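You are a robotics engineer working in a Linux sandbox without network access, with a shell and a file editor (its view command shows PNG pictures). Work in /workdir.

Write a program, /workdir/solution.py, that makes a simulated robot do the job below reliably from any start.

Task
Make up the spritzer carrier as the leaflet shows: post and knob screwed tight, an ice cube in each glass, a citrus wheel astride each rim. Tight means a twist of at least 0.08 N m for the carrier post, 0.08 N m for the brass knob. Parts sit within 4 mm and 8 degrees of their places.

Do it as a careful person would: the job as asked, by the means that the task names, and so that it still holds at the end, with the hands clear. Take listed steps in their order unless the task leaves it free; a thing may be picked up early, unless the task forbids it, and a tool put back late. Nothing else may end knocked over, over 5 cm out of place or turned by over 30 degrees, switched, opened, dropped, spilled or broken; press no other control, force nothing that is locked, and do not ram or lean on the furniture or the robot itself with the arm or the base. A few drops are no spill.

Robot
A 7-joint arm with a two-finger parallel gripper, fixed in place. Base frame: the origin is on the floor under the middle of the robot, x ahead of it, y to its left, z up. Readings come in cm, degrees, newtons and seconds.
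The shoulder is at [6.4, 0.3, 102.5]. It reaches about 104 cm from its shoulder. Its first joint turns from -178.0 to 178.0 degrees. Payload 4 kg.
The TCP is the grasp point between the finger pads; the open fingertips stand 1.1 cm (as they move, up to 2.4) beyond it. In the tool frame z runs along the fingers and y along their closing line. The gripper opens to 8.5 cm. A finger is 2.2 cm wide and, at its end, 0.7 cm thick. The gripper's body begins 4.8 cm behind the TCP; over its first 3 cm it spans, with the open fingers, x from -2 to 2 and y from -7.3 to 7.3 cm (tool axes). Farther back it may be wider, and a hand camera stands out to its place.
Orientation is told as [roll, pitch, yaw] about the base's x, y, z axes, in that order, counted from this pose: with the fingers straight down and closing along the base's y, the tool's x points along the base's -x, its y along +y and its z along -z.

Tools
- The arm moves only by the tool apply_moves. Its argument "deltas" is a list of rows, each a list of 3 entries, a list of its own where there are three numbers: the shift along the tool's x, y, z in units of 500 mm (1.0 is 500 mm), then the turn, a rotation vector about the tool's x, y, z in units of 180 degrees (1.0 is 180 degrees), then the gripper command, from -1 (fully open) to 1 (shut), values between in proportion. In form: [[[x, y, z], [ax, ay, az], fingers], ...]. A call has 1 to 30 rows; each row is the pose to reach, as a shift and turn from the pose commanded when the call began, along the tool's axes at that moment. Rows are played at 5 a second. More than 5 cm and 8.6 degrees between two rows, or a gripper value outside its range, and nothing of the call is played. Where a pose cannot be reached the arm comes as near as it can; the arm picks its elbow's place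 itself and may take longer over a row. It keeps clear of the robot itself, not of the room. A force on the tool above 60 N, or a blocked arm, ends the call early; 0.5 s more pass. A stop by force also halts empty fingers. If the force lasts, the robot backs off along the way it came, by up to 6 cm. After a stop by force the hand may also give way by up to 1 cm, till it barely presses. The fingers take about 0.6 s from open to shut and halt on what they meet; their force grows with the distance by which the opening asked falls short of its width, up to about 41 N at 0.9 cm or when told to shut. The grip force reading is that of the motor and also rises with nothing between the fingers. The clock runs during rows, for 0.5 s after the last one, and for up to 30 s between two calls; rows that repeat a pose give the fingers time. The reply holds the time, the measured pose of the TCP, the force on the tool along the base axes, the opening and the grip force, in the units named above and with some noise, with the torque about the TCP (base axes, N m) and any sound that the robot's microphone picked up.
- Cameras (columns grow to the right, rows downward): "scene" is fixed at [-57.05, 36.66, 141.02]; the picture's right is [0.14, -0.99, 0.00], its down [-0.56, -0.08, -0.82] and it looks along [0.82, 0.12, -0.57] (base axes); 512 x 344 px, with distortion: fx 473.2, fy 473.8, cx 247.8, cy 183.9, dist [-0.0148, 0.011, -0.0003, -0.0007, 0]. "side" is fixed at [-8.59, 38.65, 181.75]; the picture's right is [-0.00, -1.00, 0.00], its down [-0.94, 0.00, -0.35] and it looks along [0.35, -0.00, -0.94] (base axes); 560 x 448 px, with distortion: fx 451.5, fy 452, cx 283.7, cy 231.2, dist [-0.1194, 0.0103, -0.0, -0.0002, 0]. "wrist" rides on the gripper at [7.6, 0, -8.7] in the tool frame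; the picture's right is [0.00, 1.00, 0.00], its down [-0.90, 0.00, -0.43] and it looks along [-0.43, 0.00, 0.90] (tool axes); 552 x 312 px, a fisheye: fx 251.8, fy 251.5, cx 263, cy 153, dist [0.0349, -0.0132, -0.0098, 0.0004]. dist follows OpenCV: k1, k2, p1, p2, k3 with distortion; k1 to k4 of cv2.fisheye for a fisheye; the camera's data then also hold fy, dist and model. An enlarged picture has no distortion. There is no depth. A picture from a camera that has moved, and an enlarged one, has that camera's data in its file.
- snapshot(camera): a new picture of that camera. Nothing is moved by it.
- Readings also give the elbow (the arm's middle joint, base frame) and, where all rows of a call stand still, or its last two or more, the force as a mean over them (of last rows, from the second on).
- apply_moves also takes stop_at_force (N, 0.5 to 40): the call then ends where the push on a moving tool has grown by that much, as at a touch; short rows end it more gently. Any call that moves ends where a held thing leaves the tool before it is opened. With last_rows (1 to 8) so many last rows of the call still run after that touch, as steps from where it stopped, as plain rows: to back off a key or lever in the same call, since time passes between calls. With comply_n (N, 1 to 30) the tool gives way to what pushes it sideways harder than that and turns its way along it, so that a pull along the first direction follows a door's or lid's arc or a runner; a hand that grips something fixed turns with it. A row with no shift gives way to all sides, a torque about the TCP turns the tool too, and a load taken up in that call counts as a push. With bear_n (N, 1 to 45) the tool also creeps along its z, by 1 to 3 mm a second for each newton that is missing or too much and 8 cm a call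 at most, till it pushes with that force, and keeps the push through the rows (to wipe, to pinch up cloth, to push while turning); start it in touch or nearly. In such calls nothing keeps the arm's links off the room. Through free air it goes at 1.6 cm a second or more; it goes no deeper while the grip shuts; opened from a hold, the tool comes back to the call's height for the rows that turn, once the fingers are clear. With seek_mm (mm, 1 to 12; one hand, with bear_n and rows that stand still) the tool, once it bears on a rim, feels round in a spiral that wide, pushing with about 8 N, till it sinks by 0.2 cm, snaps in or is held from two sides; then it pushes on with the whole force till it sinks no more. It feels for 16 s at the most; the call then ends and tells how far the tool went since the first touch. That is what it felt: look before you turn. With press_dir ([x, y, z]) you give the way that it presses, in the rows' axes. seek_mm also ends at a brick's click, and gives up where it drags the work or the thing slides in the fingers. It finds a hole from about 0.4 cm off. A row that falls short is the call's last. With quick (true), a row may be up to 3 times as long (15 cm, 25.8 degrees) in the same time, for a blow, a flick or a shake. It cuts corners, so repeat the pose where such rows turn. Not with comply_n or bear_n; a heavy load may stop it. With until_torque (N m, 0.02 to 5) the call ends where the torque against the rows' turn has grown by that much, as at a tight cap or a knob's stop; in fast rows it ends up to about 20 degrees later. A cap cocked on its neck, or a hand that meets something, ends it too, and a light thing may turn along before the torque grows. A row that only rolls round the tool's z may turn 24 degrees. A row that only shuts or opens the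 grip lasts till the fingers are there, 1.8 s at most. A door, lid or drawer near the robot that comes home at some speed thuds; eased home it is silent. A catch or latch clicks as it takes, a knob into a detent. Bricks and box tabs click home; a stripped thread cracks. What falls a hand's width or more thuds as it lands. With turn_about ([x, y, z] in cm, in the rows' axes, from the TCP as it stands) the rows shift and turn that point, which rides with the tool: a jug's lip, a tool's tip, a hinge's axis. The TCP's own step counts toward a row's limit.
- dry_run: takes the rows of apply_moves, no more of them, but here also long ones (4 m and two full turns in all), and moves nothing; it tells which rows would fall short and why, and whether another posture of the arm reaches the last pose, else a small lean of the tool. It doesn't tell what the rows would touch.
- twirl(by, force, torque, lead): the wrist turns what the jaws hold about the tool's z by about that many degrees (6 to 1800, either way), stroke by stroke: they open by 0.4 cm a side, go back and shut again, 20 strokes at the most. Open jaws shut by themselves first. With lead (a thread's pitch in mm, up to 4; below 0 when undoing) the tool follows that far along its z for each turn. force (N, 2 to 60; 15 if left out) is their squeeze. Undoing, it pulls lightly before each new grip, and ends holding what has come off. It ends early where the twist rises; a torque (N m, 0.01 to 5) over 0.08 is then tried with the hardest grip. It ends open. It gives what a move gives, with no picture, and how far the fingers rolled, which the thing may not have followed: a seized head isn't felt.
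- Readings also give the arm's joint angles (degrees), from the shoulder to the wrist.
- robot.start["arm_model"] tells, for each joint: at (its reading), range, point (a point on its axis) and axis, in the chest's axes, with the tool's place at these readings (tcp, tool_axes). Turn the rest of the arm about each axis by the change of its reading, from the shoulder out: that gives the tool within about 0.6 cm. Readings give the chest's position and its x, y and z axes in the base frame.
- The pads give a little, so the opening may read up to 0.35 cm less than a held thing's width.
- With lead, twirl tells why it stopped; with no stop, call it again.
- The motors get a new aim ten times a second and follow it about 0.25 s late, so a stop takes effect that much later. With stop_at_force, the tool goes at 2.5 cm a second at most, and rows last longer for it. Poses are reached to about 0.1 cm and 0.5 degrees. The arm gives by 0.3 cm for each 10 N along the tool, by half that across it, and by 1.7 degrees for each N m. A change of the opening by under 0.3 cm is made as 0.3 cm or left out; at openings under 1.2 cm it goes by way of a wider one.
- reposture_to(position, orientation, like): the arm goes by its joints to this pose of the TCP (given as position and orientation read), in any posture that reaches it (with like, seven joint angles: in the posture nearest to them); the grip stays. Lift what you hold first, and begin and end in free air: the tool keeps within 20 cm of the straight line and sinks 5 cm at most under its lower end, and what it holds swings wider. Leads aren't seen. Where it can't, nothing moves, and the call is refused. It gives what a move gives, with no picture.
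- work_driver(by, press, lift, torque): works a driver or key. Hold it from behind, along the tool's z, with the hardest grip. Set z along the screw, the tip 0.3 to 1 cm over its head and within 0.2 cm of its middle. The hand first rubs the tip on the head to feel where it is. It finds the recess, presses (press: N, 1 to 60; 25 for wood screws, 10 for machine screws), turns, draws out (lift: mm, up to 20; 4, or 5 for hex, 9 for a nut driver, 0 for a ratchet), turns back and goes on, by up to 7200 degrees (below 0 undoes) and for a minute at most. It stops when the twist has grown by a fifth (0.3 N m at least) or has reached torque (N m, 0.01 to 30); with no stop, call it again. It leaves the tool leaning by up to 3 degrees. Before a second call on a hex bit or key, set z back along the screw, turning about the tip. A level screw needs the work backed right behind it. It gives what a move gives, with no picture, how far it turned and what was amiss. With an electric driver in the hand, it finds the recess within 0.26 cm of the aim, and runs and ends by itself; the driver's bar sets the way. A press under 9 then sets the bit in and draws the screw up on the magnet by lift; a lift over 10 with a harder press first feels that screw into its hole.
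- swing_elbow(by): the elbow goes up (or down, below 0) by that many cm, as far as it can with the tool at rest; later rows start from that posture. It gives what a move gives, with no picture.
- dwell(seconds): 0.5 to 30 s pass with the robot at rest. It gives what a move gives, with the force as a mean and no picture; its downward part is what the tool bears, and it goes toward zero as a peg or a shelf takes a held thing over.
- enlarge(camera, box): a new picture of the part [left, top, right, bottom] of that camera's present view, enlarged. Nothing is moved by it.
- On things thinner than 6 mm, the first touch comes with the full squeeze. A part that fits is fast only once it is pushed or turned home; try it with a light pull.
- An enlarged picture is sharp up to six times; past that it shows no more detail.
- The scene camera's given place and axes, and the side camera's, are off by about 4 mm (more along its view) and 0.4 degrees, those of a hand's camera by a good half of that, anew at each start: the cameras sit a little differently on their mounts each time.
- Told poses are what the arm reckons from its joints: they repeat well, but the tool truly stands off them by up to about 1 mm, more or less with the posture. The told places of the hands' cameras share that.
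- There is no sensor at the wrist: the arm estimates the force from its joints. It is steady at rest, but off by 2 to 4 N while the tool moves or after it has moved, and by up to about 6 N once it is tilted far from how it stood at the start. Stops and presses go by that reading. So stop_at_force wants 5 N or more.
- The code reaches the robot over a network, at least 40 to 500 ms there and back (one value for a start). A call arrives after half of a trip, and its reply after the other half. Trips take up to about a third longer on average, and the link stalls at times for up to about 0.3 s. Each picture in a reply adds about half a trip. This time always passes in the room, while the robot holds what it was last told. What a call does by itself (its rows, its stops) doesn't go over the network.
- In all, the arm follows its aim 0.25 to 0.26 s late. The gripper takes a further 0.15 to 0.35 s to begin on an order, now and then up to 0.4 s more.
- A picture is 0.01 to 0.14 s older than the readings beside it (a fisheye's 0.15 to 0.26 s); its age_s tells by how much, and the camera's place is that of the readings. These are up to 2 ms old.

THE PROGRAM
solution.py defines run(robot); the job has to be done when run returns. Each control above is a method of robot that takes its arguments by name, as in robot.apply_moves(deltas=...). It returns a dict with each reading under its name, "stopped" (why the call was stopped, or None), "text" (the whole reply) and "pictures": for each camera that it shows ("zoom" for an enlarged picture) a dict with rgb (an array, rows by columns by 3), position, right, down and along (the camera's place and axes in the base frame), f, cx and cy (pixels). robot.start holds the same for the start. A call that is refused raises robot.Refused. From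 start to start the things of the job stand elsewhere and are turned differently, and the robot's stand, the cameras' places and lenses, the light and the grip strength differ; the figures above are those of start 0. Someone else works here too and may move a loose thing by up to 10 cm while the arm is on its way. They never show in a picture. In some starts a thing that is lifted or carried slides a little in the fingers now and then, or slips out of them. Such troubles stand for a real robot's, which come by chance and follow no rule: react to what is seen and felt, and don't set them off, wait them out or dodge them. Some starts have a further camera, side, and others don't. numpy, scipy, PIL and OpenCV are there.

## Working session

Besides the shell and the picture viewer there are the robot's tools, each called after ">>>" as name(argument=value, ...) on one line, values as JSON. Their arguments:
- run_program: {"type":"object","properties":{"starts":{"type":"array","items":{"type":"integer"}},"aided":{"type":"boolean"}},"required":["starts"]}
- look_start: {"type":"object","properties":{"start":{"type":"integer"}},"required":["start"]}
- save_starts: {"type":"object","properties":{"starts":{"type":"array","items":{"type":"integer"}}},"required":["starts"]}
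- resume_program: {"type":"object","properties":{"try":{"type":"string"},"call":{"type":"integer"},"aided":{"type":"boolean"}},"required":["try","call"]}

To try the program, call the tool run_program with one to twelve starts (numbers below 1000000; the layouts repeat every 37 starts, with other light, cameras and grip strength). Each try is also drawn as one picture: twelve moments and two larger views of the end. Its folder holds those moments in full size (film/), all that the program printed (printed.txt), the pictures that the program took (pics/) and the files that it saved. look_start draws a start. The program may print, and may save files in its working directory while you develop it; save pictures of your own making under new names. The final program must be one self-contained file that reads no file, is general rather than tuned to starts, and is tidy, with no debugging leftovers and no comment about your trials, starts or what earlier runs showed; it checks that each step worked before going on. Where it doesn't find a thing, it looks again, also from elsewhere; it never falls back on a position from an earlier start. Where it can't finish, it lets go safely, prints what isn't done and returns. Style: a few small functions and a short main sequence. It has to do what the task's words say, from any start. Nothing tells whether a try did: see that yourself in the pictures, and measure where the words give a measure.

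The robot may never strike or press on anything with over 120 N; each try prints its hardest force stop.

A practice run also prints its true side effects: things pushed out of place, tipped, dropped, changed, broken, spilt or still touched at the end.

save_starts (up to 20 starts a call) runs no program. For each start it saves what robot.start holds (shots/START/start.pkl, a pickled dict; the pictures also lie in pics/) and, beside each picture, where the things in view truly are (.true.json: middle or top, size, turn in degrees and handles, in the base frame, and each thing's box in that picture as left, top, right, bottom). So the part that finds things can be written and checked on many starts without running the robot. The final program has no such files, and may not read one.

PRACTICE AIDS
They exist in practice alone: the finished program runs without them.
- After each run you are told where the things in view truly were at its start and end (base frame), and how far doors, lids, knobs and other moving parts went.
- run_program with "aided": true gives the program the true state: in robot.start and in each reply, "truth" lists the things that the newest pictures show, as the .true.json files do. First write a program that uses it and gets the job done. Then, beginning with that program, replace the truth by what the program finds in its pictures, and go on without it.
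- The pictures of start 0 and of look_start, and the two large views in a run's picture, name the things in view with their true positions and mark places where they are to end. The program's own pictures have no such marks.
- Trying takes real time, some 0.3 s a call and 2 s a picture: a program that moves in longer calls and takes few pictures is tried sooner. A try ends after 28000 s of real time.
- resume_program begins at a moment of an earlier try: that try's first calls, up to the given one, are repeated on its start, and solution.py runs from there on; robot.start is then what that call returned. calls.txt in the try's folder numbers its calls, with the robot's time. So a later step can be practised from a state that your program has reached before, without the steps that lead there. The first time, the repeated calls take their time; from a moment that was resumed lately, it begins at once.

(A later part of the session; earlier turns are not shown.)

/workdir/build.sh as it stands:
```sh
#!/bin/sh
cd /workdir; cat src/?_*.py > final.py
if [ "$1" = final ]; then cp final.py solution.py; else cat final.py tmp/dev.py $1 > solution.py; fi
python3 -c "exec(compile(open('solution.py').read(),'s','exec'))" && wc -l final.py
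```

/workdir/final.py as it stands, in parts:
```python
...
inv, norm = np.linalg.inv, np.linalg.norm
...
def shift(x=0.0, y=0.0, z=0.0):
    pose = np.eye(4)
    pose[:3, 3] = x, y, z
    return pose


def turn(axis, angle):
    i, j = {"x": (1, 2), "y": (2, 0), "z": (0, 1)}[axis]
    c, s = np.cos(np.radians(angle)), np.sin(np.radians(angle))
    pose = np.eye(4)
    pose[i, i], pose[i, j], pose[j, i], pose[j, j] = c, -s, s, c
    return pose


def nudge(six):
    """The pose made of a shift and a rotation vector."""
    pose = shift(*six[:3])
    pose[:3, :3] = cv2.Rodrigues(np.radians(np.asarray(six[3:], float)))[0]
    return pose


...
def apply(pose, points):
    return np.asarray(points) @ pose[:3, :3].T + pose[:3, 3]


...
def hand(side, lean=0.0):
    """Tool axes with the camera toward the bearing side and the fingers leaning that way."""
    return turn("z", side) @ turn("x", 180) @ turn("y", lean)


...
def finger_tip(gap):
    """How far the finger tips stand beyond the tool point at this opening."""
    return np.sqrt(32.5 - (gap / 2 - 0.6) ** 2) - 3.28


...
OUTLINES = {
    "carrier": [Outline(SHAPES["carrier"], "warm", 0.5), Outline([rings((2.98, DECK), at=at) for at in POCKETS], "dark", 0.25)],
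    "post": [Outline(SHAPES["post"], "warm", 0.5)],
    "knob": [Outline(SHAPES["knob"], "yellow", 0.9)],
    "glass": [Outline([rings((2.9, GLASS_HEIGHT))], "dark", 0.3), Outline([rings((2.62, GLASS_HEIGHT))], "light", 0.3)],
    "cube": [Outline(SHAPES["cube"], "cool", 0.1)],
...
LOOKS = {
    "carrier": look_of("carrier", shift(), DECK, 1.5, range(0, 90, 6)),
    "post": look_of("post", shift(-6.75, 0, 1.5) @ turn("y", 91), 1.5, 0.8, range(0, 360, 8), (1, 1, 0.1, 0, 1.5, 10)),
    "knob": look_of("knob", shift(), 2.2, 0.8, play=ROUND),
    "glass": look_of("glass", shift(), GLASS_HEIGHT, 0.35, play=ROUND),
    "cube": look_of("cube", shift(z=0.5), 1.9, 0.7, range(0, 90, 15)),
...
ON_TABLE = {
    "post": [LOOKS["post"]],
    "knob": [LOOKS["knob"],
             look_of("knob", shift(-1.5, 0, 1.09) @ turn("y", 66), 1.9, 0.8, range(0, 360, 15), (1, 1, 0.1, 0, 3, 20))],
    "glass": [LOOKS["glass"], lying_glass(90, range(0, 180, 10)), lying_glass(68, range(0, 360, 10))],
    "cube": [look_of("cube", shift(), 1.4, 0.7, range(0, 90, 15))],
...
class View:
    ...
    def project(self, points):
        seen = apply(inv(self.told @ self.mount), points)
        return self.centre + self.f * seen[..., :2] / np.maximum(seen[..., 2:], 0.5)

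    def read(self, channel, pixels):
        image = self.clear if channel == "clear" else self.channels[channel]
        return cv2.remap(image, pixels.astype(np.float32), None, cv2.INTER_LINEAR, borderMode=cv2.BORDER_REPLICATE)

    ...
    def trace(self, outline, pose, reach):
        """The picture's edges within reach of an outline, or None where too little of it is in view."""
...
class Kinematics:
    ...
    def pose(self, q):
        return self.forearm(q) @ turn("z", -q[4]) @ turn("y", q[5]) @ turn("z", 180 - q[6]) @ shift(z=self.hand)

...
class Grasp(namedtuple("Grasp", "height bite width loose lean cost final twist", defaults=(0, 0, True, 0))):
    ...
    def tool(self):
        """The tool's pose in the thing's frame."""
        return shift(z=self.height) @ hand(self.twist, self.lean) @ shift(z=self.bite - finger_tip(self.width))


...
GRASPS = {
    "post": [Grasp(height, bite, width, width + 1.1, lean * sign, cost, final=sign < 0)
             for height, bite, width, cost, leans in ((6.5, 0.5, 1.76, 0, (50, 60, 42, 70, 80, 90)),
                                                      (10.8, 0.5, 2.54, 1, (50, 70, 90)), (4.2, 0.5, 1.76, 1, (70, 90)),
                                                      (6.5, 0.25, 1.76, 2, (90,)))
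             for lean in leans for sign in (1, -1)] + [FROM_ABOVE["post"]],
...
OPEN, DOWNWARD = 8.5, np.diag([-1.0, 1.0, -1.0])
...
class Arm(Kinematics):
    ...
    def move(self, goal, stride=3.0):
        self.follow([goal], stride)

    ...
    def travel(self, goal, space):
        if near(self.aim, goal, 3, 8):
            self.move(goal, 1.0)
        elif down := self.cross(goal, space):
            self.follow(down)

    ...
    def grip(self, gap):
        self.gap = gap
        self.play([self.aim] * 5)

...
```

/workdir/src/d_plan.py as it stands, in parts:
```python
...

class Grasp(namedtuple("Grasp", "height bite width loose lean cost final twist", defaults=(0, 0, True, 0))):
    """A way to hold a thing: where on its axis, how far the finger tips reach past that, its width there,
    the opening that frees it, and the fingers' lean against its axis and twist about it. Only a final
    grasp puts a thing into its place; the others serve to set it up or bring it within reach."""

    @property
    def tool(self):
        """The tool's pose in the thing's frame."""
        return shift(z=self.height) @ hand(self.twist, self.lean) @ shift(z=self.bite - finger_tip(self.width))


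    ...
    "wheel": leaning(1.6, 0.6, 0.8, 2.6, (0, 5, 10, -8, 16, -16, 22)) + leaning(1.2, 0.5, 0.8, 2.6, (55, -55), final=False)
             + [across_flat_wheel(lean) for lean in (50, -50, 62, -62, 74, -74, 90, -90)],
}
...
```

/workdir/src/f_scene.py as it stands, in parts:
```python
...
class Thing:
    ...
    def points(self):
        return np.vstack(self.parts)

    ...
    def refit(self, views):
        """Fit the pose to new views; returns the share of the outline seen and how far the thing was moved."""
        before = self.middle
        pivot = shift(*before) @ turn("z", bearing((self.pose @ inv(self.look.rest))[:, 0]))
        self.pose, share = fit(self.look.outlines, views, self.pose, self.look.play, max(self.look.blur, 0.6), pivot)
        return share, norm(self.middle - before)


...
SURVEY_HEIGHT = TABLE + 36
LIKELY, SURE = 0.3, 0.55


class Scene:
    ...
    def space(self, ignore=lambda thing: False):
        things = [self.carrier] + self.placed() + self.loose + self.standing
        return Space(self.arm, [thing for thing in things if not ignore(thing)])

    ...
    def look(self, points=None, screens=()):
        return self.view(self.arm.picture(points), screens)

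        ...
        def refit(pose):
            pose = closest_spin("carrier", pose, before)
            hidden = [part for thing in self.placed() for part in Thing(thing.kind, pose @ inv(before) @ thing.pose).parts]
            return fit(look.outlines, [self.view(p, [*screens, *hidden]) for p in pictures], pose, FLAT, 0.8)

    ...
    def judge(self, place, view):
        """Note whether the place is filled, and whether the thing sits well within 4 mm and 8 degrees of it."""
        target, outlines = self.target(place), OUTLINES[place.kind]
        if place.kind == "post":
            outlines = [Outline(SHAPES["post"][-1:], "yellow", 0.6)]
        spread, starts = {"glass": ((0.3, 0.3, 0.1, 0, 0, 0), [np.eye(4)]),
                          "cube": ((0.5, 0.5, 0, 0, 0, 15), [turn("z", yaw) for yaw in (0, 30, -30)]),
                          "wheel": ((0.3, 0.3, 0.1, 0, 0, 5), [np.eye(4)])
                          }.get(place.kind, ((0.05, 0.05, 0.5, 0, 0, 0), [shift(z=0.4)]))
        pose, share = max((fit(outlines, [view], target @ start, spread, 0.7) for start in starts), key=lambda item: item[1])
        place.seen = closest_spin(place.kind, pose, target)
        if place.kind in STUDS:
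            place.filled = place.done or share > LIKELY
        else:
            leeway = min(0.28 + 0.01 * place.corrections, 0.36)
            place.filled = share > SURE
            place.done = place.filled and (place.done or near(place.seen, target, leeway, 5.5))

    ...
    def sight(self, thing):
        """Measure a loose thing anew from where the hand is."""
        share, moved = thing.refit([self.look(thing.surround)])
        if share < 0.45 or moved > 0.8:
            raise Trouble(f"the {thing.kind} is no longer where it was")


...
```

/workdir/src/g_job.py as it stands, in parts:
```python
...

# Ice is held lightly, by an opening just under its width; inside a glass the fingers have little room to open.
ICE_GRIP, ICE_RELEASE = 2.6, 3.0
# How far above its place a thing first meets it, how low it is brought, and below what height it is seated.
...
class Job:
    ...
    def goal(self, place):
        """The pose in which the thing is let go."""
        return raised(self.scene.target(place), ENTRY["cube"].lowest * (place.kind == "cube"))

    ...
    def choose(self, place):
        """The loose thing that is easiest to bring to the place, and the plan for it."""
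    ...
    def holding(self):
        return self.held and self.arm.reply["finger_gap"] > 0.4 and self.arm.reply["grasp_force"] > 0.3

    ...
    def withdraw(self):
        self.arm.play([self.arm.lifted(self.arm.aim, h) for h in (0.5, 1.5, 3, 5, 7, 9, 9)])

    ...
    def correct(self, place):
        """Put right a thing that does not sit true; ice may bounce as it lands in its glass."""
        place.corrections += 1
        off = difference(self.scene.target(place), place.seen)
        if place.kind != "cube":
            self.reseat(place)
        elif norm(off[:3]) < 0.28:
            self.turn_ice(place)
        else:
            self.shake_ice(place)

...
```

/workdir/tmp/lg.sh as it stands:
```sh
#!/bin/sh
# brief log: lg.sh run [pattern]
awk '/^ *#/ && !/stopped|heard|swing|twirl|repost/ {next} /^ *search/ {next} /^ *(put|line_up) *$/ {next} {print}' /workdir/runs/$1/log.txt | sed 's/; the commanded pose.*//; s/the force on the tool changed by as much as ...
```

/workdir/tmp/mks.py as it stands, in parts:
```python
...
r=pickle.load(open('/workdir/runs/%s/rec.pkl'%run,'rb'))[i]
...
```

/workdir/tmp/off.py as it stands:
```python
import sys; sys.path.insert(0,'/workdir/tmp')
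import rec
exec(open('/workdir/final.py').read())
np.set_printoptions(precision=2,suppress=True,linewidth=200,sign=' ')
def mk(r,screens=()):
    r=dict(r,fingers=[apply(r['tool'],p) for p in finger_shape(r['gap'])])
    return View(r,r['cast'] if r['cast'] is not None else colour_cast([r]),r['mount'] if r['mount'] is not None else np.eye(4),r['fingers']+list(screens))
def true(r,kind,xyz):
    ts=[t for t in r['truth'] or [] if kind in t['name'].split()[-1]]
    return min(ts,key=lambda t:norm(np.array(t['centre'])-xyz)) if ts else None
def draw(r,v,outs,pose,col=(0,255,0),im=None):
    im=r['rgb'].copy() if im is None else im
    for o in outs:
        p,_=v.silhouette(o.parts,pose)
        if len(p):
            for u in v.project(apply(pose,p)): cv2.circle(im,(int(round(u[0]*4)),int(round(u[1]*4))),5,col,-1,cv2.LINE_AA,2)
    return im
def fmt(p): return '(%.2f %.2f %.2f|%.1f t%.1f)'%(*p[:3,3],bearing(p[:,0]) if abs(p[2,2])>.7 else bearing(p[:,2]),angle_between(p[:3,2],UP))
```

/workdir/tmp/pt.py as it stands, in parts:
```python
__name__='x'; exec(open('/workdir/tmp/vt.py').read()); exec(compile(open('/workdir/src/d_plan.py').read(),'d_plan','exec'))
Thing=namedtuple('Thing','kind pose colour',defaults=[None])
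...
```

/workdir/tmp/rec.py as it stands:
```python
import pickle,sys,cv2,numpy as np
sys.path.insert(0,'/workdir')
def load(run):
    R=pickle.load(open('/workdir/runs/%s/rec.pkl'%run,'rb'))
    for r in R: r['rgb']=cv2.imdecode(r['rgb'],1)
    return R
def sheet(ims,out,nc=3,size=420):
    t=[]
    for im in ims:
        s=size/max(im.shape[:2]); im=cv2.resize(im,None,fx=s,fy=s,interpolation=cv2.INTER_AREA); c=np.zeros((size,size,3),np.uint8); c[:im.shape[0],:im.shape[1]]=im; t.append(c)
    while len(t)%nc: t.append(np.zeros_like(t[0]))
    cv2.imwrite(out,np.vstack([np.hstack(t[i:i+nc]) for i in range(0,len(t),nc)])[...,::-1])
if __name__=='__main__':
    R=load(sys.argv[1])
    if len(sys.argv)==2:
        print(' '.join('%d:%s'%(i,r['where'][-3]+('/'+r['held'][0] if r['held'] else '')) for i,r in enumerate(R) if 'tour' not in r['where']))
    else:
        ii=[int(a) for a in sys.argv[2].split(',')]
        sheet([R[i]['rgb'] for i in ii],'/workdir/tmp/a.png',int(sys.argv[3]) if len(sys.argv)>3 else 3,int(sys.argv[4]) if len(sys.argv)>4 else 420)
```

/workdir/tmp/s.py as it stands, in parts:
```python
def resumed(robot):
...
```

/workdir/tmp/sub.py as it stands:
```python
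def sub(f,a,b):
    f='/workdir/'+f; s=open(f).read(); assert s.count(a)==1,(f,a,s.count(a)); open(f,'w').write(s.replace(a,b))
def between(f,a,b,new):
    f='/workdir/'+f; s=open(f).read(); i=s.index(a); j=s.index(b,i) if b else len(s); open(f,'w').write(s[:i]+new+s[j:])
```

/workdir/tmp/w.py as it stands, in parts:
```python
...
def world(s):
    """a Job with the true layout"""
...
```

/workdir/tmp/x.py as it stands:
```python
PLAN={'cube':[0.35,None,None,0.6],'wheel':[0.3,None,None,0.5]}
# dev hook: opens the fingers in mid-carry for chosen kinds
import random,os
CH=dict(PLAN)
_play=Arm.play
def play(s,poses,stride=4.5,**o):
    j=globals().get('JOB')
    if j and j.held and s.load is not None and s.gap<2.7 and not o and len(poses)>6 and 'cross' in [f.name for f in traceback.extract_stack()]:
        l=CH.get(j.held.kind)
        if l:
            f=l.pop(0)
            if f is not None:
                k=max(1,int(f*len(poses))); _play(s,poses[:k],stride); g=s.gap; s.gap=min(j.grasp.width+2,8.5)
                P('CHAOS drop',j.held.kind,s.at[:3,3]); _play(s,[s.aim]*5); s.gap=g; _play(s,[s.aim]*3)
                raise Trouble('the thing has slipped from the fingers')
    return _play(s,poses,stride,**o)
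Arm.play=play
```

```bash
cd /workdir; sh tmp/lg.sh 047_start67 170 | sed -n '2,12p'; echo ...; sh tmp/lg.sh 047_start67 190 | sed -n '/CHAOS drop wheel/,$p' | grep -v "track_carrier\|judge\|lower\|repost\|^recover\|Looking" | head -60
```

```text
 #1 repostu t 7.7 r1 [35.4, 30.07, 109.95] F [0.9, 2.5, -0.7] gap 8.53 0.2 q42,14,-4,79,1,86,0 
-> survey mount [-0.15 0.16 0.05 -0.02 0.15 -0.01] carrier (44.73 54.07 74.00|41.9 t0.0) post(40.71 70.45 75.56|137.0 t91.3) cube(54.10 29.11 74.50|23.3 t0.0) cube(48.52 
fill ==== post (44.73 54.07 76.80|41.9 t0.0)
 make_room 
 close_on glass (28.38 68.96 74.00|0.0 t0.0) cost 0.8 (6.7, 1.7, 5.8, 7.6, 5, 0.4166666666666667, True, 0)
 -> sight 0.85 [ 28.37 68.96 78.25] 
 #28 apply_m 16 t 56.4 r27 [28.14, 68.81, 83.97] F [-0.9, 2.8, 2.9] gap 7.63 0.6 q72,67,-4,30,6,78,-29 ['stopped in row 12: touch
 #29 apply_m 7 t 57.7 r28 [28.22, 68.83, 83.94] F [0.5, 2.1, 2.7] gap 7.63 0.5 q72,67,-4,30,7,77,-30 ['stopped in row 3: touch
 TROUBLE in close_on something is in the way of the glass
Looking again: something is in the way of the glass.
recover 
...
 CHAOS drop wheel [ 60.6 41.29 90.71]
 #452 apply_m 5 t 1116.5 r532 [60.6, 41.31, 90.73] F [1.7, 1.5, 1.0] gap 2.84 0.0 q43,51,16,54,-14,66,5 ['heard: thud']
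 TROUBLE in line_up the thing has slipped from the fingers
survey 
 find_strays wheel
 -> adopt lime [ 60.89 41.49 76.95] (60.89 41.49 76.95|33.4 t0.0) 
-> survey mount [-0.15 0.16 0.05 -0.02 0.15 -0.01] carrier (44.72 54.15 74.00|37.9 t0.0) lime(66.92 33.11 76.95|37.5 t0.0) lemon(63.89 37.30 76.95|34.5 t0.0) lemon(69.94 28.87 76.95|36.0 t0.
fill ==== lime wheel (46.00 64.43 83.00|82.9 t0.0)
 close_on wheel (66.92 33.11 76.95|37.5 t0.0) cost 1.7 (1.6, 0.6, 0.8, 2.6, 10, 0.8333333333333334, True, 0)
 -> sight 0.96 [ 66.94 33.04 76.95] 
 -> measure_held q0.91,0.91,0.91,0.90 [ 45.99 64.47 88.36] vs plan [ 0.06 0.03 -0.01 -0.12 0.08 0.04] 
fill ==== lemon wheel (55.03 52.75 83.00|-7.1 t0.0)
 close_on wheel (63.89 37.30 76.95|34.5 t0.0) cost 0.9 (1.6, 0.6, 0.8, 2.6, 5, 0.4166666666666667, True, 0)
 -> sight 0.95 [ 63.94 37.22 76.95] 
 -> measure_held q0.92,0.92,0.92,0.60 [ 55.07 52.71 88.57] vs plan [-0.02 0.01 0.04 -0.02 0.18 -0.01] 
fill ==== lemon wheel (34.42 55.43 83.00|173.0 t0.0)
 close_on wheel (69.94 28.87 76.95|36.0 t0.0) cost 0.4 (1.6, 0.6, 0.8, 2.6, 0, 0.0, True, 0)
 -> sight 0.95 [ 69.97 28.82 76.95] 
 CHAOS drop wheel [ 57.54 39.77 101.59]
 #538 apply_m 5 t 1263.4 r627 [57.48, 39.81, 101.53] F [0.8, 1.8, 0.9] gap 2.84 0.0 q37,53,2,26,-2,99,46 ['heard: thud']
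 TROUBLE in line_up the thing has slipped from the fingers
survey 
 find_strays wheel
 -> adopt lemon [ 50.81 36.25 74.4 ] (50.81 36.25 74.40|-170.0 t90.0) 
-> survey mount [-0.15 0.16 0.05 -0.02 0.15 -0.01] carrier (44.70 54.15 74.00|37.9 t0.0) lime(60.88 41.58 76.95|33.7 t0.0) lemon(50.81 36.25 74.40|-170.0 t90.0) leaflet(46.93 72.82 74.00|-45
fill ==== lemon wheel (34.43 55.42 83.00|172.9 t0.0)
 make_room 
 TROUBLE in make_room the lemon wheel is out of reach
survey 
-> survey mount [-0.15 0.16 0.05 -0.02 0.15 -0.01] carrier (44.72 54.15 74.00|37.9 t0.0) lime(60.95 41.54 76.95|32.8 t0.0) lemon(50.74 36.51 74.40|-170.0 t90.0) leaflet(46.93 72.82 74.00|-45
fill ==== lemon wheel (34.44 55.42 83.00|172.9 t0.0)
 make_room 
 TROUBLE in make_room the lemon wheel is out of reach
survey 
-> survey mount [-0.15 0.16 0.05 -0.02 0.15 -0.01] carrier (44.71 54.14 74.00|37.9 t0.0) lime(60.90 41.59 76.95|34.0 t0.0) lemon(50.75 36.52 74.40|-170.0 t90.0) leaflet(46.93 72.82 74.00|-45
fill ==== lemon wheel (34.43 55.42 83.00|172.9 t0.0)
 make_room 
 close_on wheel (50.75 36.52 74.40|-170.0 t90.0) cost 10.2 (np.float64(-0.7986017935145051), np.float64(-0.1073600371623683), 4.76, 5.8, -74, 3, False, 90)
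 -> sight 0.91 [ 50.83 36.3 74.4 ] 
 set_aside 
 -> measure_held q0.88,0.87,0.88,0.50 [ 27.41 49.71 78.36] vs plan [ 0.03 -0. -0.07 -0.23 0.28 0.09] 
 #644 apply_m 14 t 1462.7 r791 [27.61, 49.7, 76.56] F [-0.9, 2.8, 0.4] gap 4.81 28.3 q89,52,25,85,-5,46,-92 ['stopped in row 14: touch
 close_on wheel (27.41 49.71 74.40|156.7 t90.0) cost 6.3 (np.float64(-0.8746008915679694), np.float64(-0.358366364689819), 4.76, 5.8, 62, 3, False, 90)
 -> sight 0.91 [ 27.43 49.86 74.4 ] 
 set_aside 
 -> measure_held q0.89,0.89,0.34,0.34 [ 23.41 59.73 80.48] vs plan [ 0.12 -0.01 -0.08 -0.06 -0.27 0.08] 
 #660 apply_m 15 t 1505.1 r812 [21.29, 60.36, 76.72] F [-1.2, 6.1, -0.4] gap 4.81 27.9 q107,85,30,37,25,88,-119 ['stopped in row 15: touch
 close_on wheel (23.41 59.71 76.38|-106.2 t0.0) cost 0.0 (1.6, 0.6, 0.8, 2.6, 0, 0.0, True, 0)
 -> sight 0.95 [ 23.46 59.76 76.38] 
 -> measure_held q0.93,0.93,0.93,0.93 [ 34.41 55.44 88.66] vs plan [ 0.03 0.05 -0.08 0.3 0.06 -0.3 ] 
fill ==== lime wheel (43.46 43.85 83.00|-97.1 t0.0)
 close_on wheel (60.90 41.59 76.95|34.0 t0.0) cost 0.4 (1.6, 0.6, 0.8, 2.6, 5, 0.4166666666666667, True, 0)
 -> sight 0.95 [ 60.9 41.52 76.95] 
 -> measure_held q0.90,0.92,0.92,0.92 [ 43.46 43.87 88.55] vs plan [ 0.02 0.04 0.03 0.07 0.15 0.22] 
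The carrier is made up.
real 857.5857272148132
```

```bash
cd /workdir; grep -A4 "close_on cube (43\.\|close_on cube (44\." runs/047_start66/log.txt | grep -o "pic[0-9]*" | tr -d 'pic' | tr '\n' ','; grep -A14 "close_on cube (43.63" runs/047_start66/log.txt | cut -c1-150; I=$(grep -A4 "close_on cube (43\.\|close_on cube (44\." runs/047_start66/log.txt | grep -o "pic[0-9]*" | tr -d 'pic' | head -6| paste -sd,); python3 tmp/rec.py 047_start66 $I 3 420 > /dev/null
```

```text
92,104,116,125,161,173,185, close_on cube (43.63 23.56 74.00|46.5 t0.0) cost 0.6 (2.35, 0.45, 2.8, 4.2, 0, 0.0, True, 0)
  #445 apply_m 9  t 1222.5 r589 [43.57, 23.47, 96.63] F [0.0, 1.0, 0.2] gap 8.52 0.1 q36,22,6,93,-2,64,107 
  #446 apply_m 5  t 1224.2 r589 [43.53, 23.53, 87.22] F [0.3, 0.4, 1.1] gap 8.52 0.0 q36,29,6,102,-3,48,108 
  #447 pic125 [204, 67, 323, 186]
  -> sight 0.96 [ 43.69  23.5   75.4 ] 
  #448 apply_m 2  t 1225.8 r591 [43.7, 23.51, 85.76] F [-0.1, -0.5, 2.3] gap 4.23 0.1 q35,31,5,103,-4,46,108 
  #449 apply_m 15 {'stop_at_force': 6} t 1229.6 r592 [43.71, 23.53, 78.25] F [-0.6, 0.8, 2.9] gap 4.23 0.1 q34,39,3,106,-4,34,108 
  #450 apply_m 5  t 1231.8 r593 [43.71, 23.53, 78.25] F [-0.6, 0.8, 2.9] gap 2.55 0.1 q34,39,3,106,-4,34,108 ['stopped in row 5: the held thing left t
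  #451 apply_m 5  t 1234.0 r593 [43.71, 23.53, 78.25] F [-0.6, 0.9, 3.0] gap 4.17 0.1 q34,39,3,106,-4,34,108 
  TROUBLE in close_on the thing has slipped from the fingers
Looking again: the thing has slipped from the fingers.
recover 
 #452 apply_m 7  t 1236.2 r594 [43.71, 23.56, 87.27] F [0.7, 0.5, 0.1] gap 4.17 0.1 q34,29,3,101,-2,48,106 
 #453 apply_m 5  t 1238.6 r594 [43.7, 23.55, 87.24] F [0.7, 0.6, 0.1] gap 8.52 0.0 q34,29,3,101,-2,48,106 
survey 
```

View /workdir/tmp/a.png

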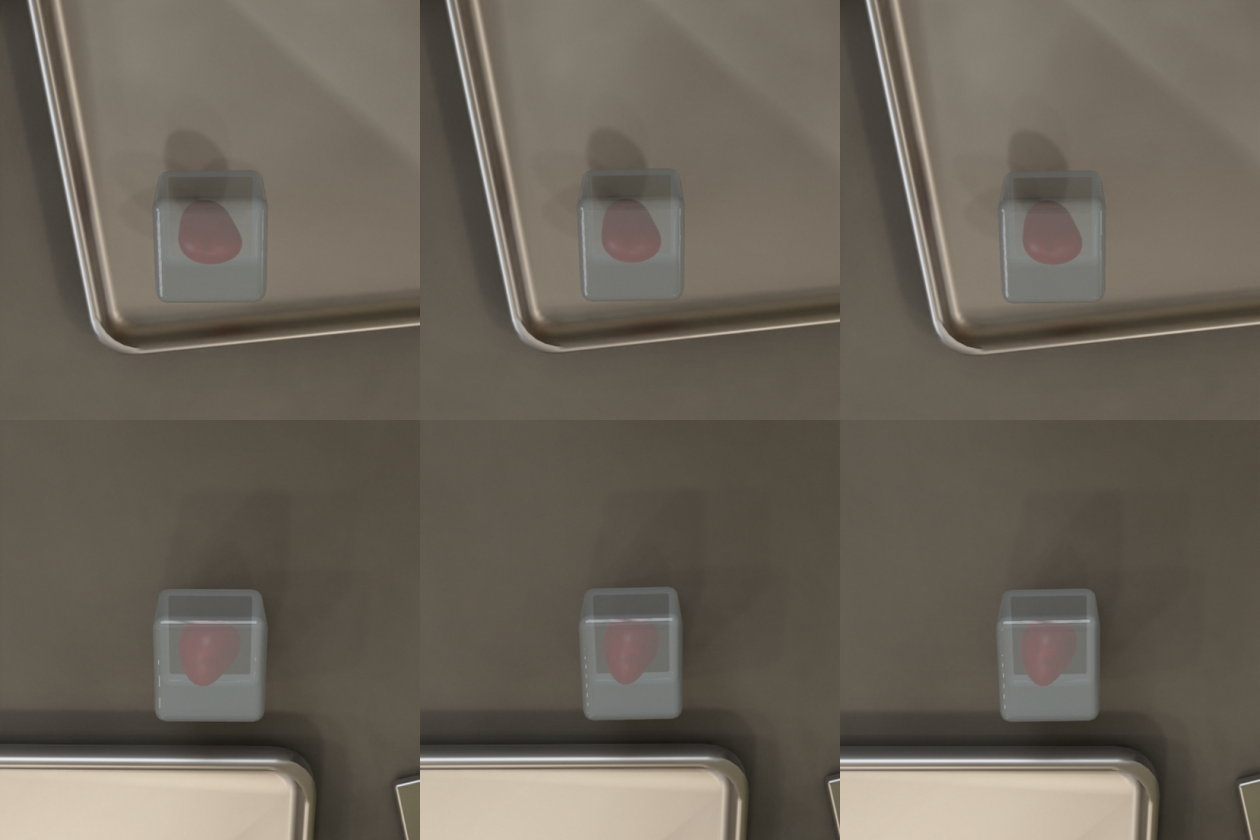

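```bash
cd /workdir; python3 tmp/mks.py 044_start61 38; cat > tmp/x8.py <<'E'
def _run(robot):
    job=resumed(robot); sc=job.scene; arm=job.arm
    cubes=[(46.3,19.7,57),(51.7,17,61),(49,25,65),(54.4,22.3,69)]
    for (x,y,a),seq in zip(cubes,SEQS):
        t=Thing('cube',shift(x,y,74.5)@turn('z',a),LOOKS['cube'])
        g=GRASPS['cube'][0]
        arm.gap=OPEN; arm.travel(t.pose@g.tool@shift(z=-9),sc.space()); sc.sight(t)
        arm.gap=g.loose; arm.move(t.pose@g.tool,1.5); out=[]
        for k in range(N):
            for v in seq:
                try: arm.grip(v); s=''
                except Trouble: s='!'
            out.append('%.2f:%.1f%s'%(arm.reply['finger_gap'],arm.reply['grasp_force'],s))
            try: arm.grip(4.2)
            except Trouble: out.append('o!')
        job.withdraw(); arm.grip(OPEN); print('GRIP',seq,' '.join(out),'share %.2f'%t.refit([sc.look(t.surround)])[0])
E
(echo "N=14;SEQS=[(2.68,),(3.0,2.68),(3.0,2.6),(2.5,)]"; cat tmp/s.py tmp/x8.py) > tmp/x.py; ./build.sh tmp/x.py
```

```text
1465 final.py
```

>>> resume_program(try="044_start61", call=164)

```text
start 61: the program ran to its end; ended at 973 s after 168 calls; force stops 0; side effects: none; picture: runs/048_start61/film.png
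truly, at the start (base frame, cm): spritzer carrier middle [41.2, 47.6, 76.0], turned 104.0 degrees; spritzer glass middle [8.7, 62.0, 78.2], turned 116.0 degrees; berry ice cube middle [46.3, 19.7, 75.9], turned -33.0 degrees; lime wheel middle [60.4, 36.1, 76.9], turned 49.0 degrees; spritzer glass middle [30.2, 31.8, 78.2], turned 140.0 degrees; berry ice cube middle [51.7, 17.0, 75.9], turned -29.0 degrees; lemon wheel middle [64.3, 32.6, 76.9], turned 49.0 degrees; spritzer glass middle [18.5, 57.9, 78.2], turned -171.0 degrees; berry ice cube middle [49.0, 25.0, 75.9], turned -25.0 degrees; lime wheel middle [68.2, 29.2, 76.9], turned 49.0 degrees; spritzer glass middle [19.8, 76.1, 78.2], turned 71.0 degrees; berry ice cube middle [54.4, 22.3, 75.9], turned -21.0 degrees; lemon wheel middle [72.1, 25.8, 76.9], turned 49.0 degrees; carrier post middle [26.3, 69.8, 75.4], turned 36.0 degrees; brass knob middle [12.0, 48.1, 75.6], turned -136.0 degrees
truly, at the end (base frame, cm): spritzer carrier middle [41.2, 47.6, 76.0], turned 104.0 degrees; spritzer glass middle [34.8, 51.5, 79.4], turned 40.0 degrees; berry ice cube middle [46.3, 19.7, 75.9], turned -33.0 degrees; lime wheel middle [60.4, 36.1, 76.9], turned 49.0 degrees; spritzer glass middle [45.2, 54.3, 79.4], turned -116.0 degrees; berry ice cube middle [51.7, 17.0, 75.9], turned -29.0 degrees; lemon wheel middle [64.3, 32.6, 76.9], turned 49.0 degrees; spritzer glass middle [47.8, 43.7, 79.4], turned -67.0 degrees; berry ice cube middle [49.1, 25.0, 75.9], turned -25.0 degrees; lime wheel middle [68.2, 29.2, 76.9], turned 49.0 degrees; spritzer glass middle [37.3, 41.1, 79.4], turned 10.0 degrees; berry ice cube middle [54.4, 22.3, 75.9], turned -21.0 degrees; lemon wheel middle [72.1, 25.8, 76.9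], turned 49.0 degrees; carrier post middle [41.2, 47.6, 83.6], turned 116.0 degrees; brass knob middle [41.2, 47.6, 91.0], turned -1.0 degrees; ice dish middle [50.4, 21.0, 74.6], turned -27.0 degrees
2 done 109 s  []
```

```bash
cd /workdir; d=$(ls -d runs/* | tail -1); grep "GRIP\|heard" $d/log.txt | cut -c1-250
```

```text
GRIP (2.68,) 2.77:1.6 2.74:1.9 2.74:0.0! 2.66:0.3 2.66:0.0 2.66:0.0 2.66:0.0 2.66:0.0 2.66:0.1 2.66:0.0 2.66:0.1 2.66:0.1 2.66:0.0 2.66:0.1 share 0.96
GRIP (3.0, 2.68) 2.77:1.5 2.74:1.8 2.66:0.0! 2.66:0.1 2.66:0.0 2.66:0.0 2.66:0.0 2.66:0.0 2.66:0.0 2.66:0.1 2.74:0.1 2.74:0.1 2.74:0.2 2.74:0.0 share 0.96
GRIP (3.0, 2.6) 3.48:2.6! 2.63:0.5 2.63:0.5 2.63:0.7 2.63:0.4 2.63:1.4 2.63:0.6 2.63:0.3 2.63:0.8 2.63:1.1 2.63:0.4 2.59:1.3 2.63:0.7 2.63:0.0 share 0.96
GRIP (2.5,) 2.66:3.4 2.66:4.1 2.66:3.7 2.66:3.6 2.66:3.8 2.66:4.2 2.66:4.0 2.66:3.5 2.66:4.2 2.66:3.9 2.66:4.1 2.66:3.8 2.66:3.5 2.66:3.4 share 0.96
```

```bash
cd /workdir; grep -n "close_on cube" -B4 runs/047_start67/log.txt | grep -m1 pic; python3 tmp/mks.py 047_start67 $(grep "close_on cube" -B4 -m1 runs/047_start67/log.txt | grep -o "pic[0-9]*" | tr -d pic); cat > tmp/x8.py <<'E'
def width(sc,t):
    v=sc.look(t.surround); t.refit([v]); tr=v.trace(OUTLINES['cube'][0],t.pose,0.3)
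    d=((tr.pixels-v.project(apply(t.pose,tr.points)))*tr.normals).sum(axis=1)/tr.scale
    return '%.2f'%(2.8+sum(np.median(d[(s*tr.normals[:,0]>0.9)&tr.is_edge]) for s in (1,-1)))
def _run(robot):
    job=resumed(robot); sc=job.scene; arm=job.arm
    for (x,y,a),seq in zip(CUBES,SEQS):
        t=Thing('cube',shift(x,y,74.5)@turn('z',a),LOOKS['cube'])
        g=GRASPS['cube'][0]
        arm.gap=OPEN; arm.travel(t.pose@g.tool@shift(z=-9),sc.space()); out=[width(sc,t)]
        for rep in range(2):
          arm.gap=g.loose; arm.move(t.pose@g.tool@nudge([0,rep*.15,0,0,0,2*rep]),1.5)
          for k in range(N):
            for v in seq:
                try: arm.grip(v); s=''
                except Trouble: s='!'
            out.append('%.2f:%.1f%s'%(arm.reply['finger_gap'],arm.reply['grasp_force'],s))
            if k==0: robot.dwell(seconds=25); out.append('(%.2f:%.1f)'%(lambda r:(r['finger_gap'],r['grasp_force']))(robot.dwell(seconds=1)))
            try: arm.grip(4.2)
            except Trouble: out.append('o!')
          job.withdraw(); arm.grip(OPEN); out.append('W'+width(sc,t))
        print('GRIP',seq,' '.join(out))
E
(echo "N=8;SEQS=[(2.5,),(2.45,),(2.4,),(2.3,)];CUBES=[(48.5,27,15),(50.6,21.4,19),(54,29.1,23),(56.2,23.5,27)]"; cat tmp/s.py tmp/x8.py) > tmp/x.py; ./build.sh tmp/x.py
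```

```text
311- #208 pic54 [133, 36, 357, 261]
1465 final.py
```

>>> resume_program(try="047_start67", call=208)

```text
start 67: the program ran to its end; ended at 1215 s after 188 calls; force stops 0; side effects: none; picture: runs/049_start67/film.png
truly, at the start (base frame, cm): spritzer carrier middle [44.6, 54.1, 76.0], turned 42.0 degrees; spritzer glass middle [33.0, 38.9, 78.2], turned -84.0 degrees; berry ice cube middle [48.5, 27.0, 75.9], turned -75.0 degrees; lime wheel middle [60.8, 41.5, 76.9], turned 36.0 degrees; spritzer glass middle [23.5, 81.5, 78.2], turned -178.0 degrees; berry ice cube middle [50.6, 21.4, 75.9], turned -71.0 degrees; lemon wheel middle [63.8, 37.3, 76.9], turned 36.0 degrees; spritzer glass middle [28.2, 69.0, 78.2], turned -177.0 degrees; berry ice cube middle [54.0, 29.1, 75.9], turned -67.0 degrees; lime wheel middle [66.9, 33.1, 76.9], turned 36.0 degrees; spritzer glass middle [18.0, 66.1, 78.2], turned 53.0 degrees; berry ice cube middle [56.2, 23.5, 75.9], turned -63.0 degrees; lemon wheel middle [69.9, 28.9, 76.9], turned 36.0 degrees; carrier post middle [35.7, 75.1, 75.4], turned 137.0 degrees; brass knob middle [24.0, 47.2, 75.6], turned -166.0 degrees; ice dish middle [52.3, 25.2, 74.6], turned -69.0 degrees
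truly, at the end (base frame, cm): spritzer carrier middle [44.6, 54.2, 76.0], turned 38.0 degrees; spritzer glass middle [45.5, 61.9, 79.4], turned -46.0 degrees; berry ice cube middle [48.5, 26.9, 75.9], turned -76.0 degrees; lime wheel middle [60.8, 41.5, 76.9], turned 36.0 degrees; spritzer glass middle [43.7, 46.6, 79.4], turned -156.0 degrees; berry ice cube middle [50.7, 21.2, 75.9], turned -73.0 degrees; lemon wheel middle [63.8, 37.3, 76.9], turned 36.0 degrees; spritzer glass middle [52.2, 53.3, 79.4], turned 147.0 degrees; berry ice cube middle [54.1, 29.0, 75.9], turned -68.0 degrees; lime wheel middle [66.9, 33.1, 76.9], turned 36.0 degrees; spritzer glass middle [37.1, 55.1, 79.4], turned -14.0 degrees; berry ice cube middle [56.3, 23.4, 75.9], turned -65.0 degrees; lemon wheel middle [69.9, 28.9, 76.9], turned 36.0 degrees; carrier post middle [44.6, 54.2, 83.6], turned 177.0 degrees; brass knob middle [44.6, 54.2, 91.0], turned -36.0 degrees; ice dish middle [52.3, 25.2, 74.6], turned -69.0 degrees
2 done 222 s  []
```

```bash
cd /workdir; d=$(ls -d runs/* | tail -1); grep "GRIP\|heard" $d/log.txt | cut -c1-280
```

```text
GRIP (2.5,) 2.84 2.67:4.0 (2.67:4.0) 2.67:5.1 2.67:4.0 2.67:4.5 2.67:3.3 2.67:4.3 2.67:3.5 2.67:4.7 W2.84 2.67:4.1 (2.67:4.8) 2.73:3.8 2.67:4.7 2.67:3.3 2.67:5.0 2.67:3.6 2.67:4.4 2.67:3.3 W2.84
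GRIP (2.45,) 2.84 2.67:4.7 (2.67:4.9) 2.67:4.5 2.67:5.2 2.67:5.0 2.67:5.1 2.67:4.8 2.67:5.1 2.67:5.1 W2.83 2.67:4.7 (2.67:5.0) 2.67:5.3 2.67:5.4 2.67:4.8 2.67:6.0 2.67:5.4 2.67:5.6 2.67:5.3 W2.84
GRIP (2.4,) 2.84 2.64:6.8 (2.64:6.3) 2.64:6.1 2.64:5.4 2.64:5.3 2.64:5.5 2.64:5.7 2.64:5.0 2.67:4.8 W2.84 2.64:6.5 (2.64:6.5) 2.64:6.2 2.64:5.1 2.64:5.3 2.64:6.0 2.64:5.5 2.64:5.4 2.67:5.0 W2.84
GRIP (2.3,) 2.84 2.64:8.5 (2.64:8.2) 2.64:8.4 2.64:8.4 2.64:8.3 2.64:7.7 2.64:8.3 2.64:7.9 2.64:8.4 W2.84 2.64:8.7 (2.64:9.1) 2.64:8.3 2.64:8.8 2.64:8.0 2.64:8.1 2.64:8.5 2.64:8.5 2.64:8.0 W2.84
```

```bash
cd /workdir; sed -i 's/^ICE_GRIP, ICE_RELEASE = 2.6, 3.0/ICE_GRIP, ICE_RELEASE = 2.45, 3.0/; s/^# Ice is held lightly, by an opening just under its width; inside/# Ice would be dented by a full squeeze, so the fingers stop a little under its width; inside/; s/self.arm.reply\["grasp_force"\] > 0.3/self.arm.reply["grasp_force"] > 1.0/' src/g_job.py; for f in runs/0[23]*/log.txt runs/04[3-7]*/log.txt; do awk -v f=$f '/(take|close_on) (post|knob|glass|cube|wheel)/{k=$2; n++} /CHAOS/{c=1} /left the tool/ && !/apply_m 5 /{s=$0; sub(/.*r[0-9]+ /,"",s); sub(/ F.*gap/," gap",s); sub(/q[-0-9,]* /,"",s); print f,k,n,substr(s,1,90)} END{}' $f; done | sed 's/runs.//; s/.log.txt//'; cat runs/02[5-9]*/log.txt runs/03[0-4]*/log.txt runs/04[3-7]*/log.txt | grep -c "\(take\|close_on\) \(post\|knob\|glass\|cube\|wheel\)"
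```

```text
032_start9 glass 5 [31.86, 66.22, 85.19] gap 2.81 3.2 ['stopped in row 7: the held thing left the tool; the c
044_start54 post 2 [45.95, 36.63, 80.38] gap 0.0 24.9 ['stopped in row 6: the held thing left the tool; the c
045_start61   GRIP 2.68 2.66 0.0 stopped in row 5: the held thing left the tool; the commanded pose is n
045_start61   GRIP 2.68 3.07 0.1 stopped in row 5: the held thing left the tool; the commanded pose is n
045_start61   GRIP 2.55 3.44 0.0 stopped in row 5: the held thing left the tool; the commanded pose is n
281
```

```bash
cd /workdir; grep -H "left the tool" runs/0[0-3]*/log.txt runs/0[0-3]*/printed.txt 2>/dev/null | sed 's/runs.//; s/.log.txt//; s/F \[[^]]*\]//; s/q[-0-9,]* //; s/; the comm.*//; s/  */ /g' | cut -c1-190; grep -H "measure_held" runs/04[3-7]*/log.txt | sed 's/runs.//; s/.log.txt//; s/  */ /g' | awk -F'vs plan' '{split($2,a," "); n=0; for(i in a){}; gsub(/[][]/," ",$2); split($2,b," "); if (b[3]>0.25||b[3]<-0.25||b[1]>0.25||b[1]<-0.25||b[5]>1.5||b[5]<-1.5) print}' | cut -c1-170
```

```text
012_start0: #99 apply_m 7 t 503.6 [8.48, 59.34, 85.87] gap 4.64 0.0 [88, 48, 0, 69, 0, 64, -87] ['stopped in row 7: the held thing left the tool
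012_start0: TROUBLE in take stopped in row 7: the held thing left the tool
012_start0:<run_path>.Trouble: stopped in row 7: the held thing left the tool
013_start0: #121 apply_m 7 t 545.6 r178 [-5.03, 58.1, 85.64] gap 0.0 15.4 ['stopped in row 6: the held thing left the tool
013_start0: TROUBLE in take stopped in row 6: the held thing left the tool
013_start0:stopped in row 6: the held thing left the tool
013_start0: #196 apply_m 20 t 708.2 r246 [12.42, 67.91, 104.34] gap 0.0 32.6 ['heard: thud', 'stopped in row 9: the held thing left the tool
013_start0: TROUBLE in line_up stopped in row 9: the held thing left the tool
013_start0:stopped in row 9: the held thing left the tool
013_start3: #113 apply_m 7 t 487.9 r162 [6.79, 64.73, 85.94] gap 4.72 0.0 ['stopped in row 7: the held thing left the tool
013_start3: TROUBLE in take stopped in row 7: the held thing left the tool
013_start3:stopped in row 7: the held thing left the tool
014_start5: #201 apply_m 15 {'stop_at_force': 6} t 747.9 r299 [47.21, 27.16, 86.34] gap 2.56 0.1 ['stopped in row 15: the held thing left the tool
014_start5: #226 apply_m 5 t 798.8 r320 [58.45, 20.02, 78.73] gap 2.56 0.0 ['stopped in row 5: the held thing left the tool
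025_start4: #255 apply_m 5 t 790.2 r319 [55.6, 11.79, 78.28] gap 2.85 0.7 ['stopped in row 5: the held thing left the tool
028_start3: #87 apply_m 5 t 167.0 r55 [51.28, 12.46, 78.74] gap 3.0 1.7 ['stopped in row 5: the held thing left the tool
032_start9: #170 apply_m 7 t 359.4 r127 [31.86, 66.22, 85.19] gap 2.81 3.2 ['stopped in row 7: the held thing left the tool
012_start0/printed.txt:3 filled 183 s <run_path>.Trouble: stopped in row 7: the held thing left the tool
013_start0/printed.txt:5 filled 260 s Refused: -1.004705882352941 is not a number from -1 to 1 ['TROUBLE in take stopped in row 6: the held thing left the tool
013_start3/printed.txt:5 filled 385 s ['TROUBLE in take stopped in row 7: the held thing left the tool
017_start5/printed.txt:2.55 798.8 2.56 0.1 [0.0, -0.9, 0.0] [58.46, 20.02, 78.71] stopped in row 1: the held thing left the tool
044_start54: -> measure_held q0.90,0.91,0.91,0.46 [ 38.64 46.66 82.96]     0.03 0.02 0.59 0.03 -0.12 -0.   
044_start54: -> measure_held q0.90,0.90,0.91,0.56 [ 38.7 46.54 87.36]    -0.01 0.03 0.28 -0.12 0.19 0.11  
044_start61: -> measure_held q0.61,0.62,0.62,0.29 [ 41.19 47.61 87.08]     0.38 0. 0.21 0.04 -0.04 -0.06  
```

```bash
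cd /workdir; cat > tmp/e1.py <<'E'
exec(open('/workdir/tmp/sub.py').read())
sub('src/d_plan.py','"height bite width loose lean cost final twist", defaults=(0, 0, True, 0)','"height bite width loose lean cost final twist roll", defaults=(0, 0, True, 0, 0)')
sub('src/d_plan.py','''    the opening that frees it, and the fingers' lean against its axis and twist about it. Only a final
    grasp puts a thing into its place; the others serve to set it up or bring it within reach."""''','''    the opening that frees it, the fingers' lean against its axis, their twist about it and their own roll.
    Only a final grasp puts a thing into its place; the others set it up or bring it within reach."""''')
sub('src/d_plan.py','''        return shift(z=self.height) @ hand(self.twist, self.lean) @ shift(z=self.bite - finger_tip(self.width))''','''        axes = hand(self.twist, self.lean) @ turn("z", self.roll)
        return shift(z=self.height) @ axes @ shift(z=self.bite - finger_tip(self.width))''')
sub('src/d_plan.py','''for lean in (50, -50, 62, -62, 74, -74, 90, -90)],''','''for lean in (50, -50, 62, -62, 74, -74)]
             + [Grasp(0, 0.2, 4.76, 5.8, lean, 5, False, 90, roll) for lean in (90, -90) for roll in range(0, 360, 20)],''')
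sub('src/f_scene.py','min(0.28 + 0.01 * place.corrections, 0.36)','min(TRUE_ENOUGH + 0.01 * place.corrections, 0.36)')
sub('src/f_scene.py','LIKELY, SURE = 0.3, 0.55\n','LIKELY, SURE = 0.3, 0.55\nTRUE_ENOUGH = 0.3\n')
sub('src/g_job.py','norm(off[:3]) < 0.28','norm(off[:3]) < TRUE_ENOUGH')
E
python3 tmp/e1.py; ./build.sh; cat > tmp/t4.py <<'E'
exec(open('/workdir/tmp/w.py').read())
rng=np.random.default_rng(1); res=[]
for s in (30,0,5,12,20,33):
  for rep in range(4):
    job=world(s); sc=job.scene
    w=[t for t in sc.loose if t.kind=='wheel']; th=w[0]; sc.loose=w
    for p in sc.places: p.filled=p.kind!='wheel'
    place=[p for p in sc.places if p.flavour==th.flavour][0]
    a,b=th.middle,sc.carrier.middle; sp=sc.space(lambda o:o is th); tree=KDTree(sp.points[:,:2])
    while 1:
        xy=(a+(b-a)*rng.uniform(0,1))[:2]+rng.normal(0,6,2)
        if tree.query(xy)[0]>2.6: break
    th.look=ON_TABLE['wheel'][1]; th.pose=shift(*xy,74)@turn('z',rng.uniform(0,360))@th.look.rest@turn('z',180*rng.integers(2))
    sc.loose=[th]; out=[]; t0=time.time()
    try:
      for k in range(5):
        t,plan=job.choose(place); out.append('%d/%d'%(plan.grasp.lean,plan.grasp.roll))
        if norm((inv(job.goal(place))@plan.target)[:3,3])<0.01: out.append('OK'); break
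        t.pose=plan.target; t.look=min(ON_TABLE[t.kind],key=lambda look: abs(look.rest[2,2]-t.pose[2,2]))
    except Trouble as e: out.append('FAIL')
    print(s,xy.round(1),'room %.1f'%tree.query(xy)[0],out,'%.0fs'%(time.time()-t0),flush=True)
E
timeout 570 python3 tmp/t4.py
```

```text
1468 final.py
30 [ 53.7  45.5] room 2.7 ['-90/200', '-50/0', '10/0', 'OK'] 8s
30 [ 28.6  42.5] room 9.8 ['62/0', '10/0', 'OK'] 5s
30 [ 52.3  40.7] room 4.5 ['-90/340', '-50/0', '10/0', 'OK'] 9s
30 [ 62.   48.7] room 2.9 ['-74/0', '-50/0', '10/0', 'OK'] 6s
0 [ 43.   42.8] room 6.2 ['-74/0', '62/0', '0/0', 'OK'] 27s
0 [ 44.3  39.1] room 3.3 ['-74/0', '62/0', '0/0', 'OK'] 25s
0 [ 44.3  39. ] room 3.3 ['62/0', '0/0', 'OK'] 7s
0 [ 45.9  27.6] room 3.1 ['-90/340', '62/0', '0/0', 'OK'] 27s
5 [ 60.   34.1] room 4.3 ['74/0', '50/0', '0/0', 'OK'] 12s
5 [ 61.3  46.5] room 4.1 ['FAIL'] 1s
5 [ 56.8  34.4] room 5.1 ['90/120', '50/0', '0/0', 'OK'] 11s
5 [ 57.8  31.1] room 4.4 ['90/220', '50/0', '0/0', 'OK'] 11s
12 [ 45.1  39.2] room 5.2 ['90/200', '50/0', '0/0', 'OK'] 13s
12 [ 62.2  48.4] room 2.9 ['FAIL'] 0s
12 [ 47.1  36.4] room 3.7 ['-90/60', '-50/0', '0/0', 'OK'] 14s
12 [ 48.3  36.2] room 4.2 ['90/60', '50/0', '0/0', 'OK'] 14s
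20 [ 57.7  26.5] room 6.9 ['74/0', '50/0', '0/0', 'OK'] 12s
20 [ 62.5  32.2] room 4.0 ['-90/260', '-50/0', '0/0', 'OK'] 12s
20 [ 63.8  32.5] room 3.3 ['-90/280', '-50/0', '0/0', 'OK'] 12s
20 [ 56.8  29.3] room 4.4 ['50/0', '0/0', 'OK'] 2s
33 [ 49.3  29.1] room 4.4 ['62/0', '0/0', 'OK'] 7s
33 [ 49.2  46.2] room 5.4 ['90/40', '50/0', '0/0', 'OK'] 11s
33 [ 49.6  31. ] room 3.0 ['FAIL'] 2s
33 [ 52.8  27. ] room 2.8 ['90/160', '50/0', '0/0', 'OK'] 10s
```

```bash
cd /workdir; python3 - <<'E'
import ast,re,collections
s=open('final.py').read(); t=ast.parse(s)
names=set()
for n in ast.walk(t):
    if isinstance(n,(ast.FunctionDef,ast.ClassDef)): names.add(n.name)
    if isinstance(n,ast.Name) and isinstance(n.ctx,ast.Store): names.add(n.id)
    if isinstance(n,ast.Attribute) and isinstance(n.ctx,ast.Store): names.add(n.attr)
    if isinstance(n,ast.alias): names.add(n.asname or n.name)
    if isinstance(n,ast.arg): names.add(n.arg)
print([n for n in names if len(re.findall(r'\b%s\b'%n,s))<2])
print(max(len(l) for l in s.split('\n')), sum(len(l)>120 for l in s.split('\n')))
print(sorted(((n.end_lineno-n.lineno+1,n.name) for n in ast.walk(t) if isinstance(n,ast.FunctionDef)),reverse=True)[:12])
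E
./build.sh
```

```text
['run']
139 16
[(24, 'silhouette'), (24, 'fit'), (20, 'shake_ice'), (19, 'track_carrier'), (19, 'trace'), (19, 'line_up'), (19, 'close_on'), (18, '__init__'), (17, 'judge'), (17, 'free_spots'), (16, 'search'), (16, 'run')]
1468 final.py
```

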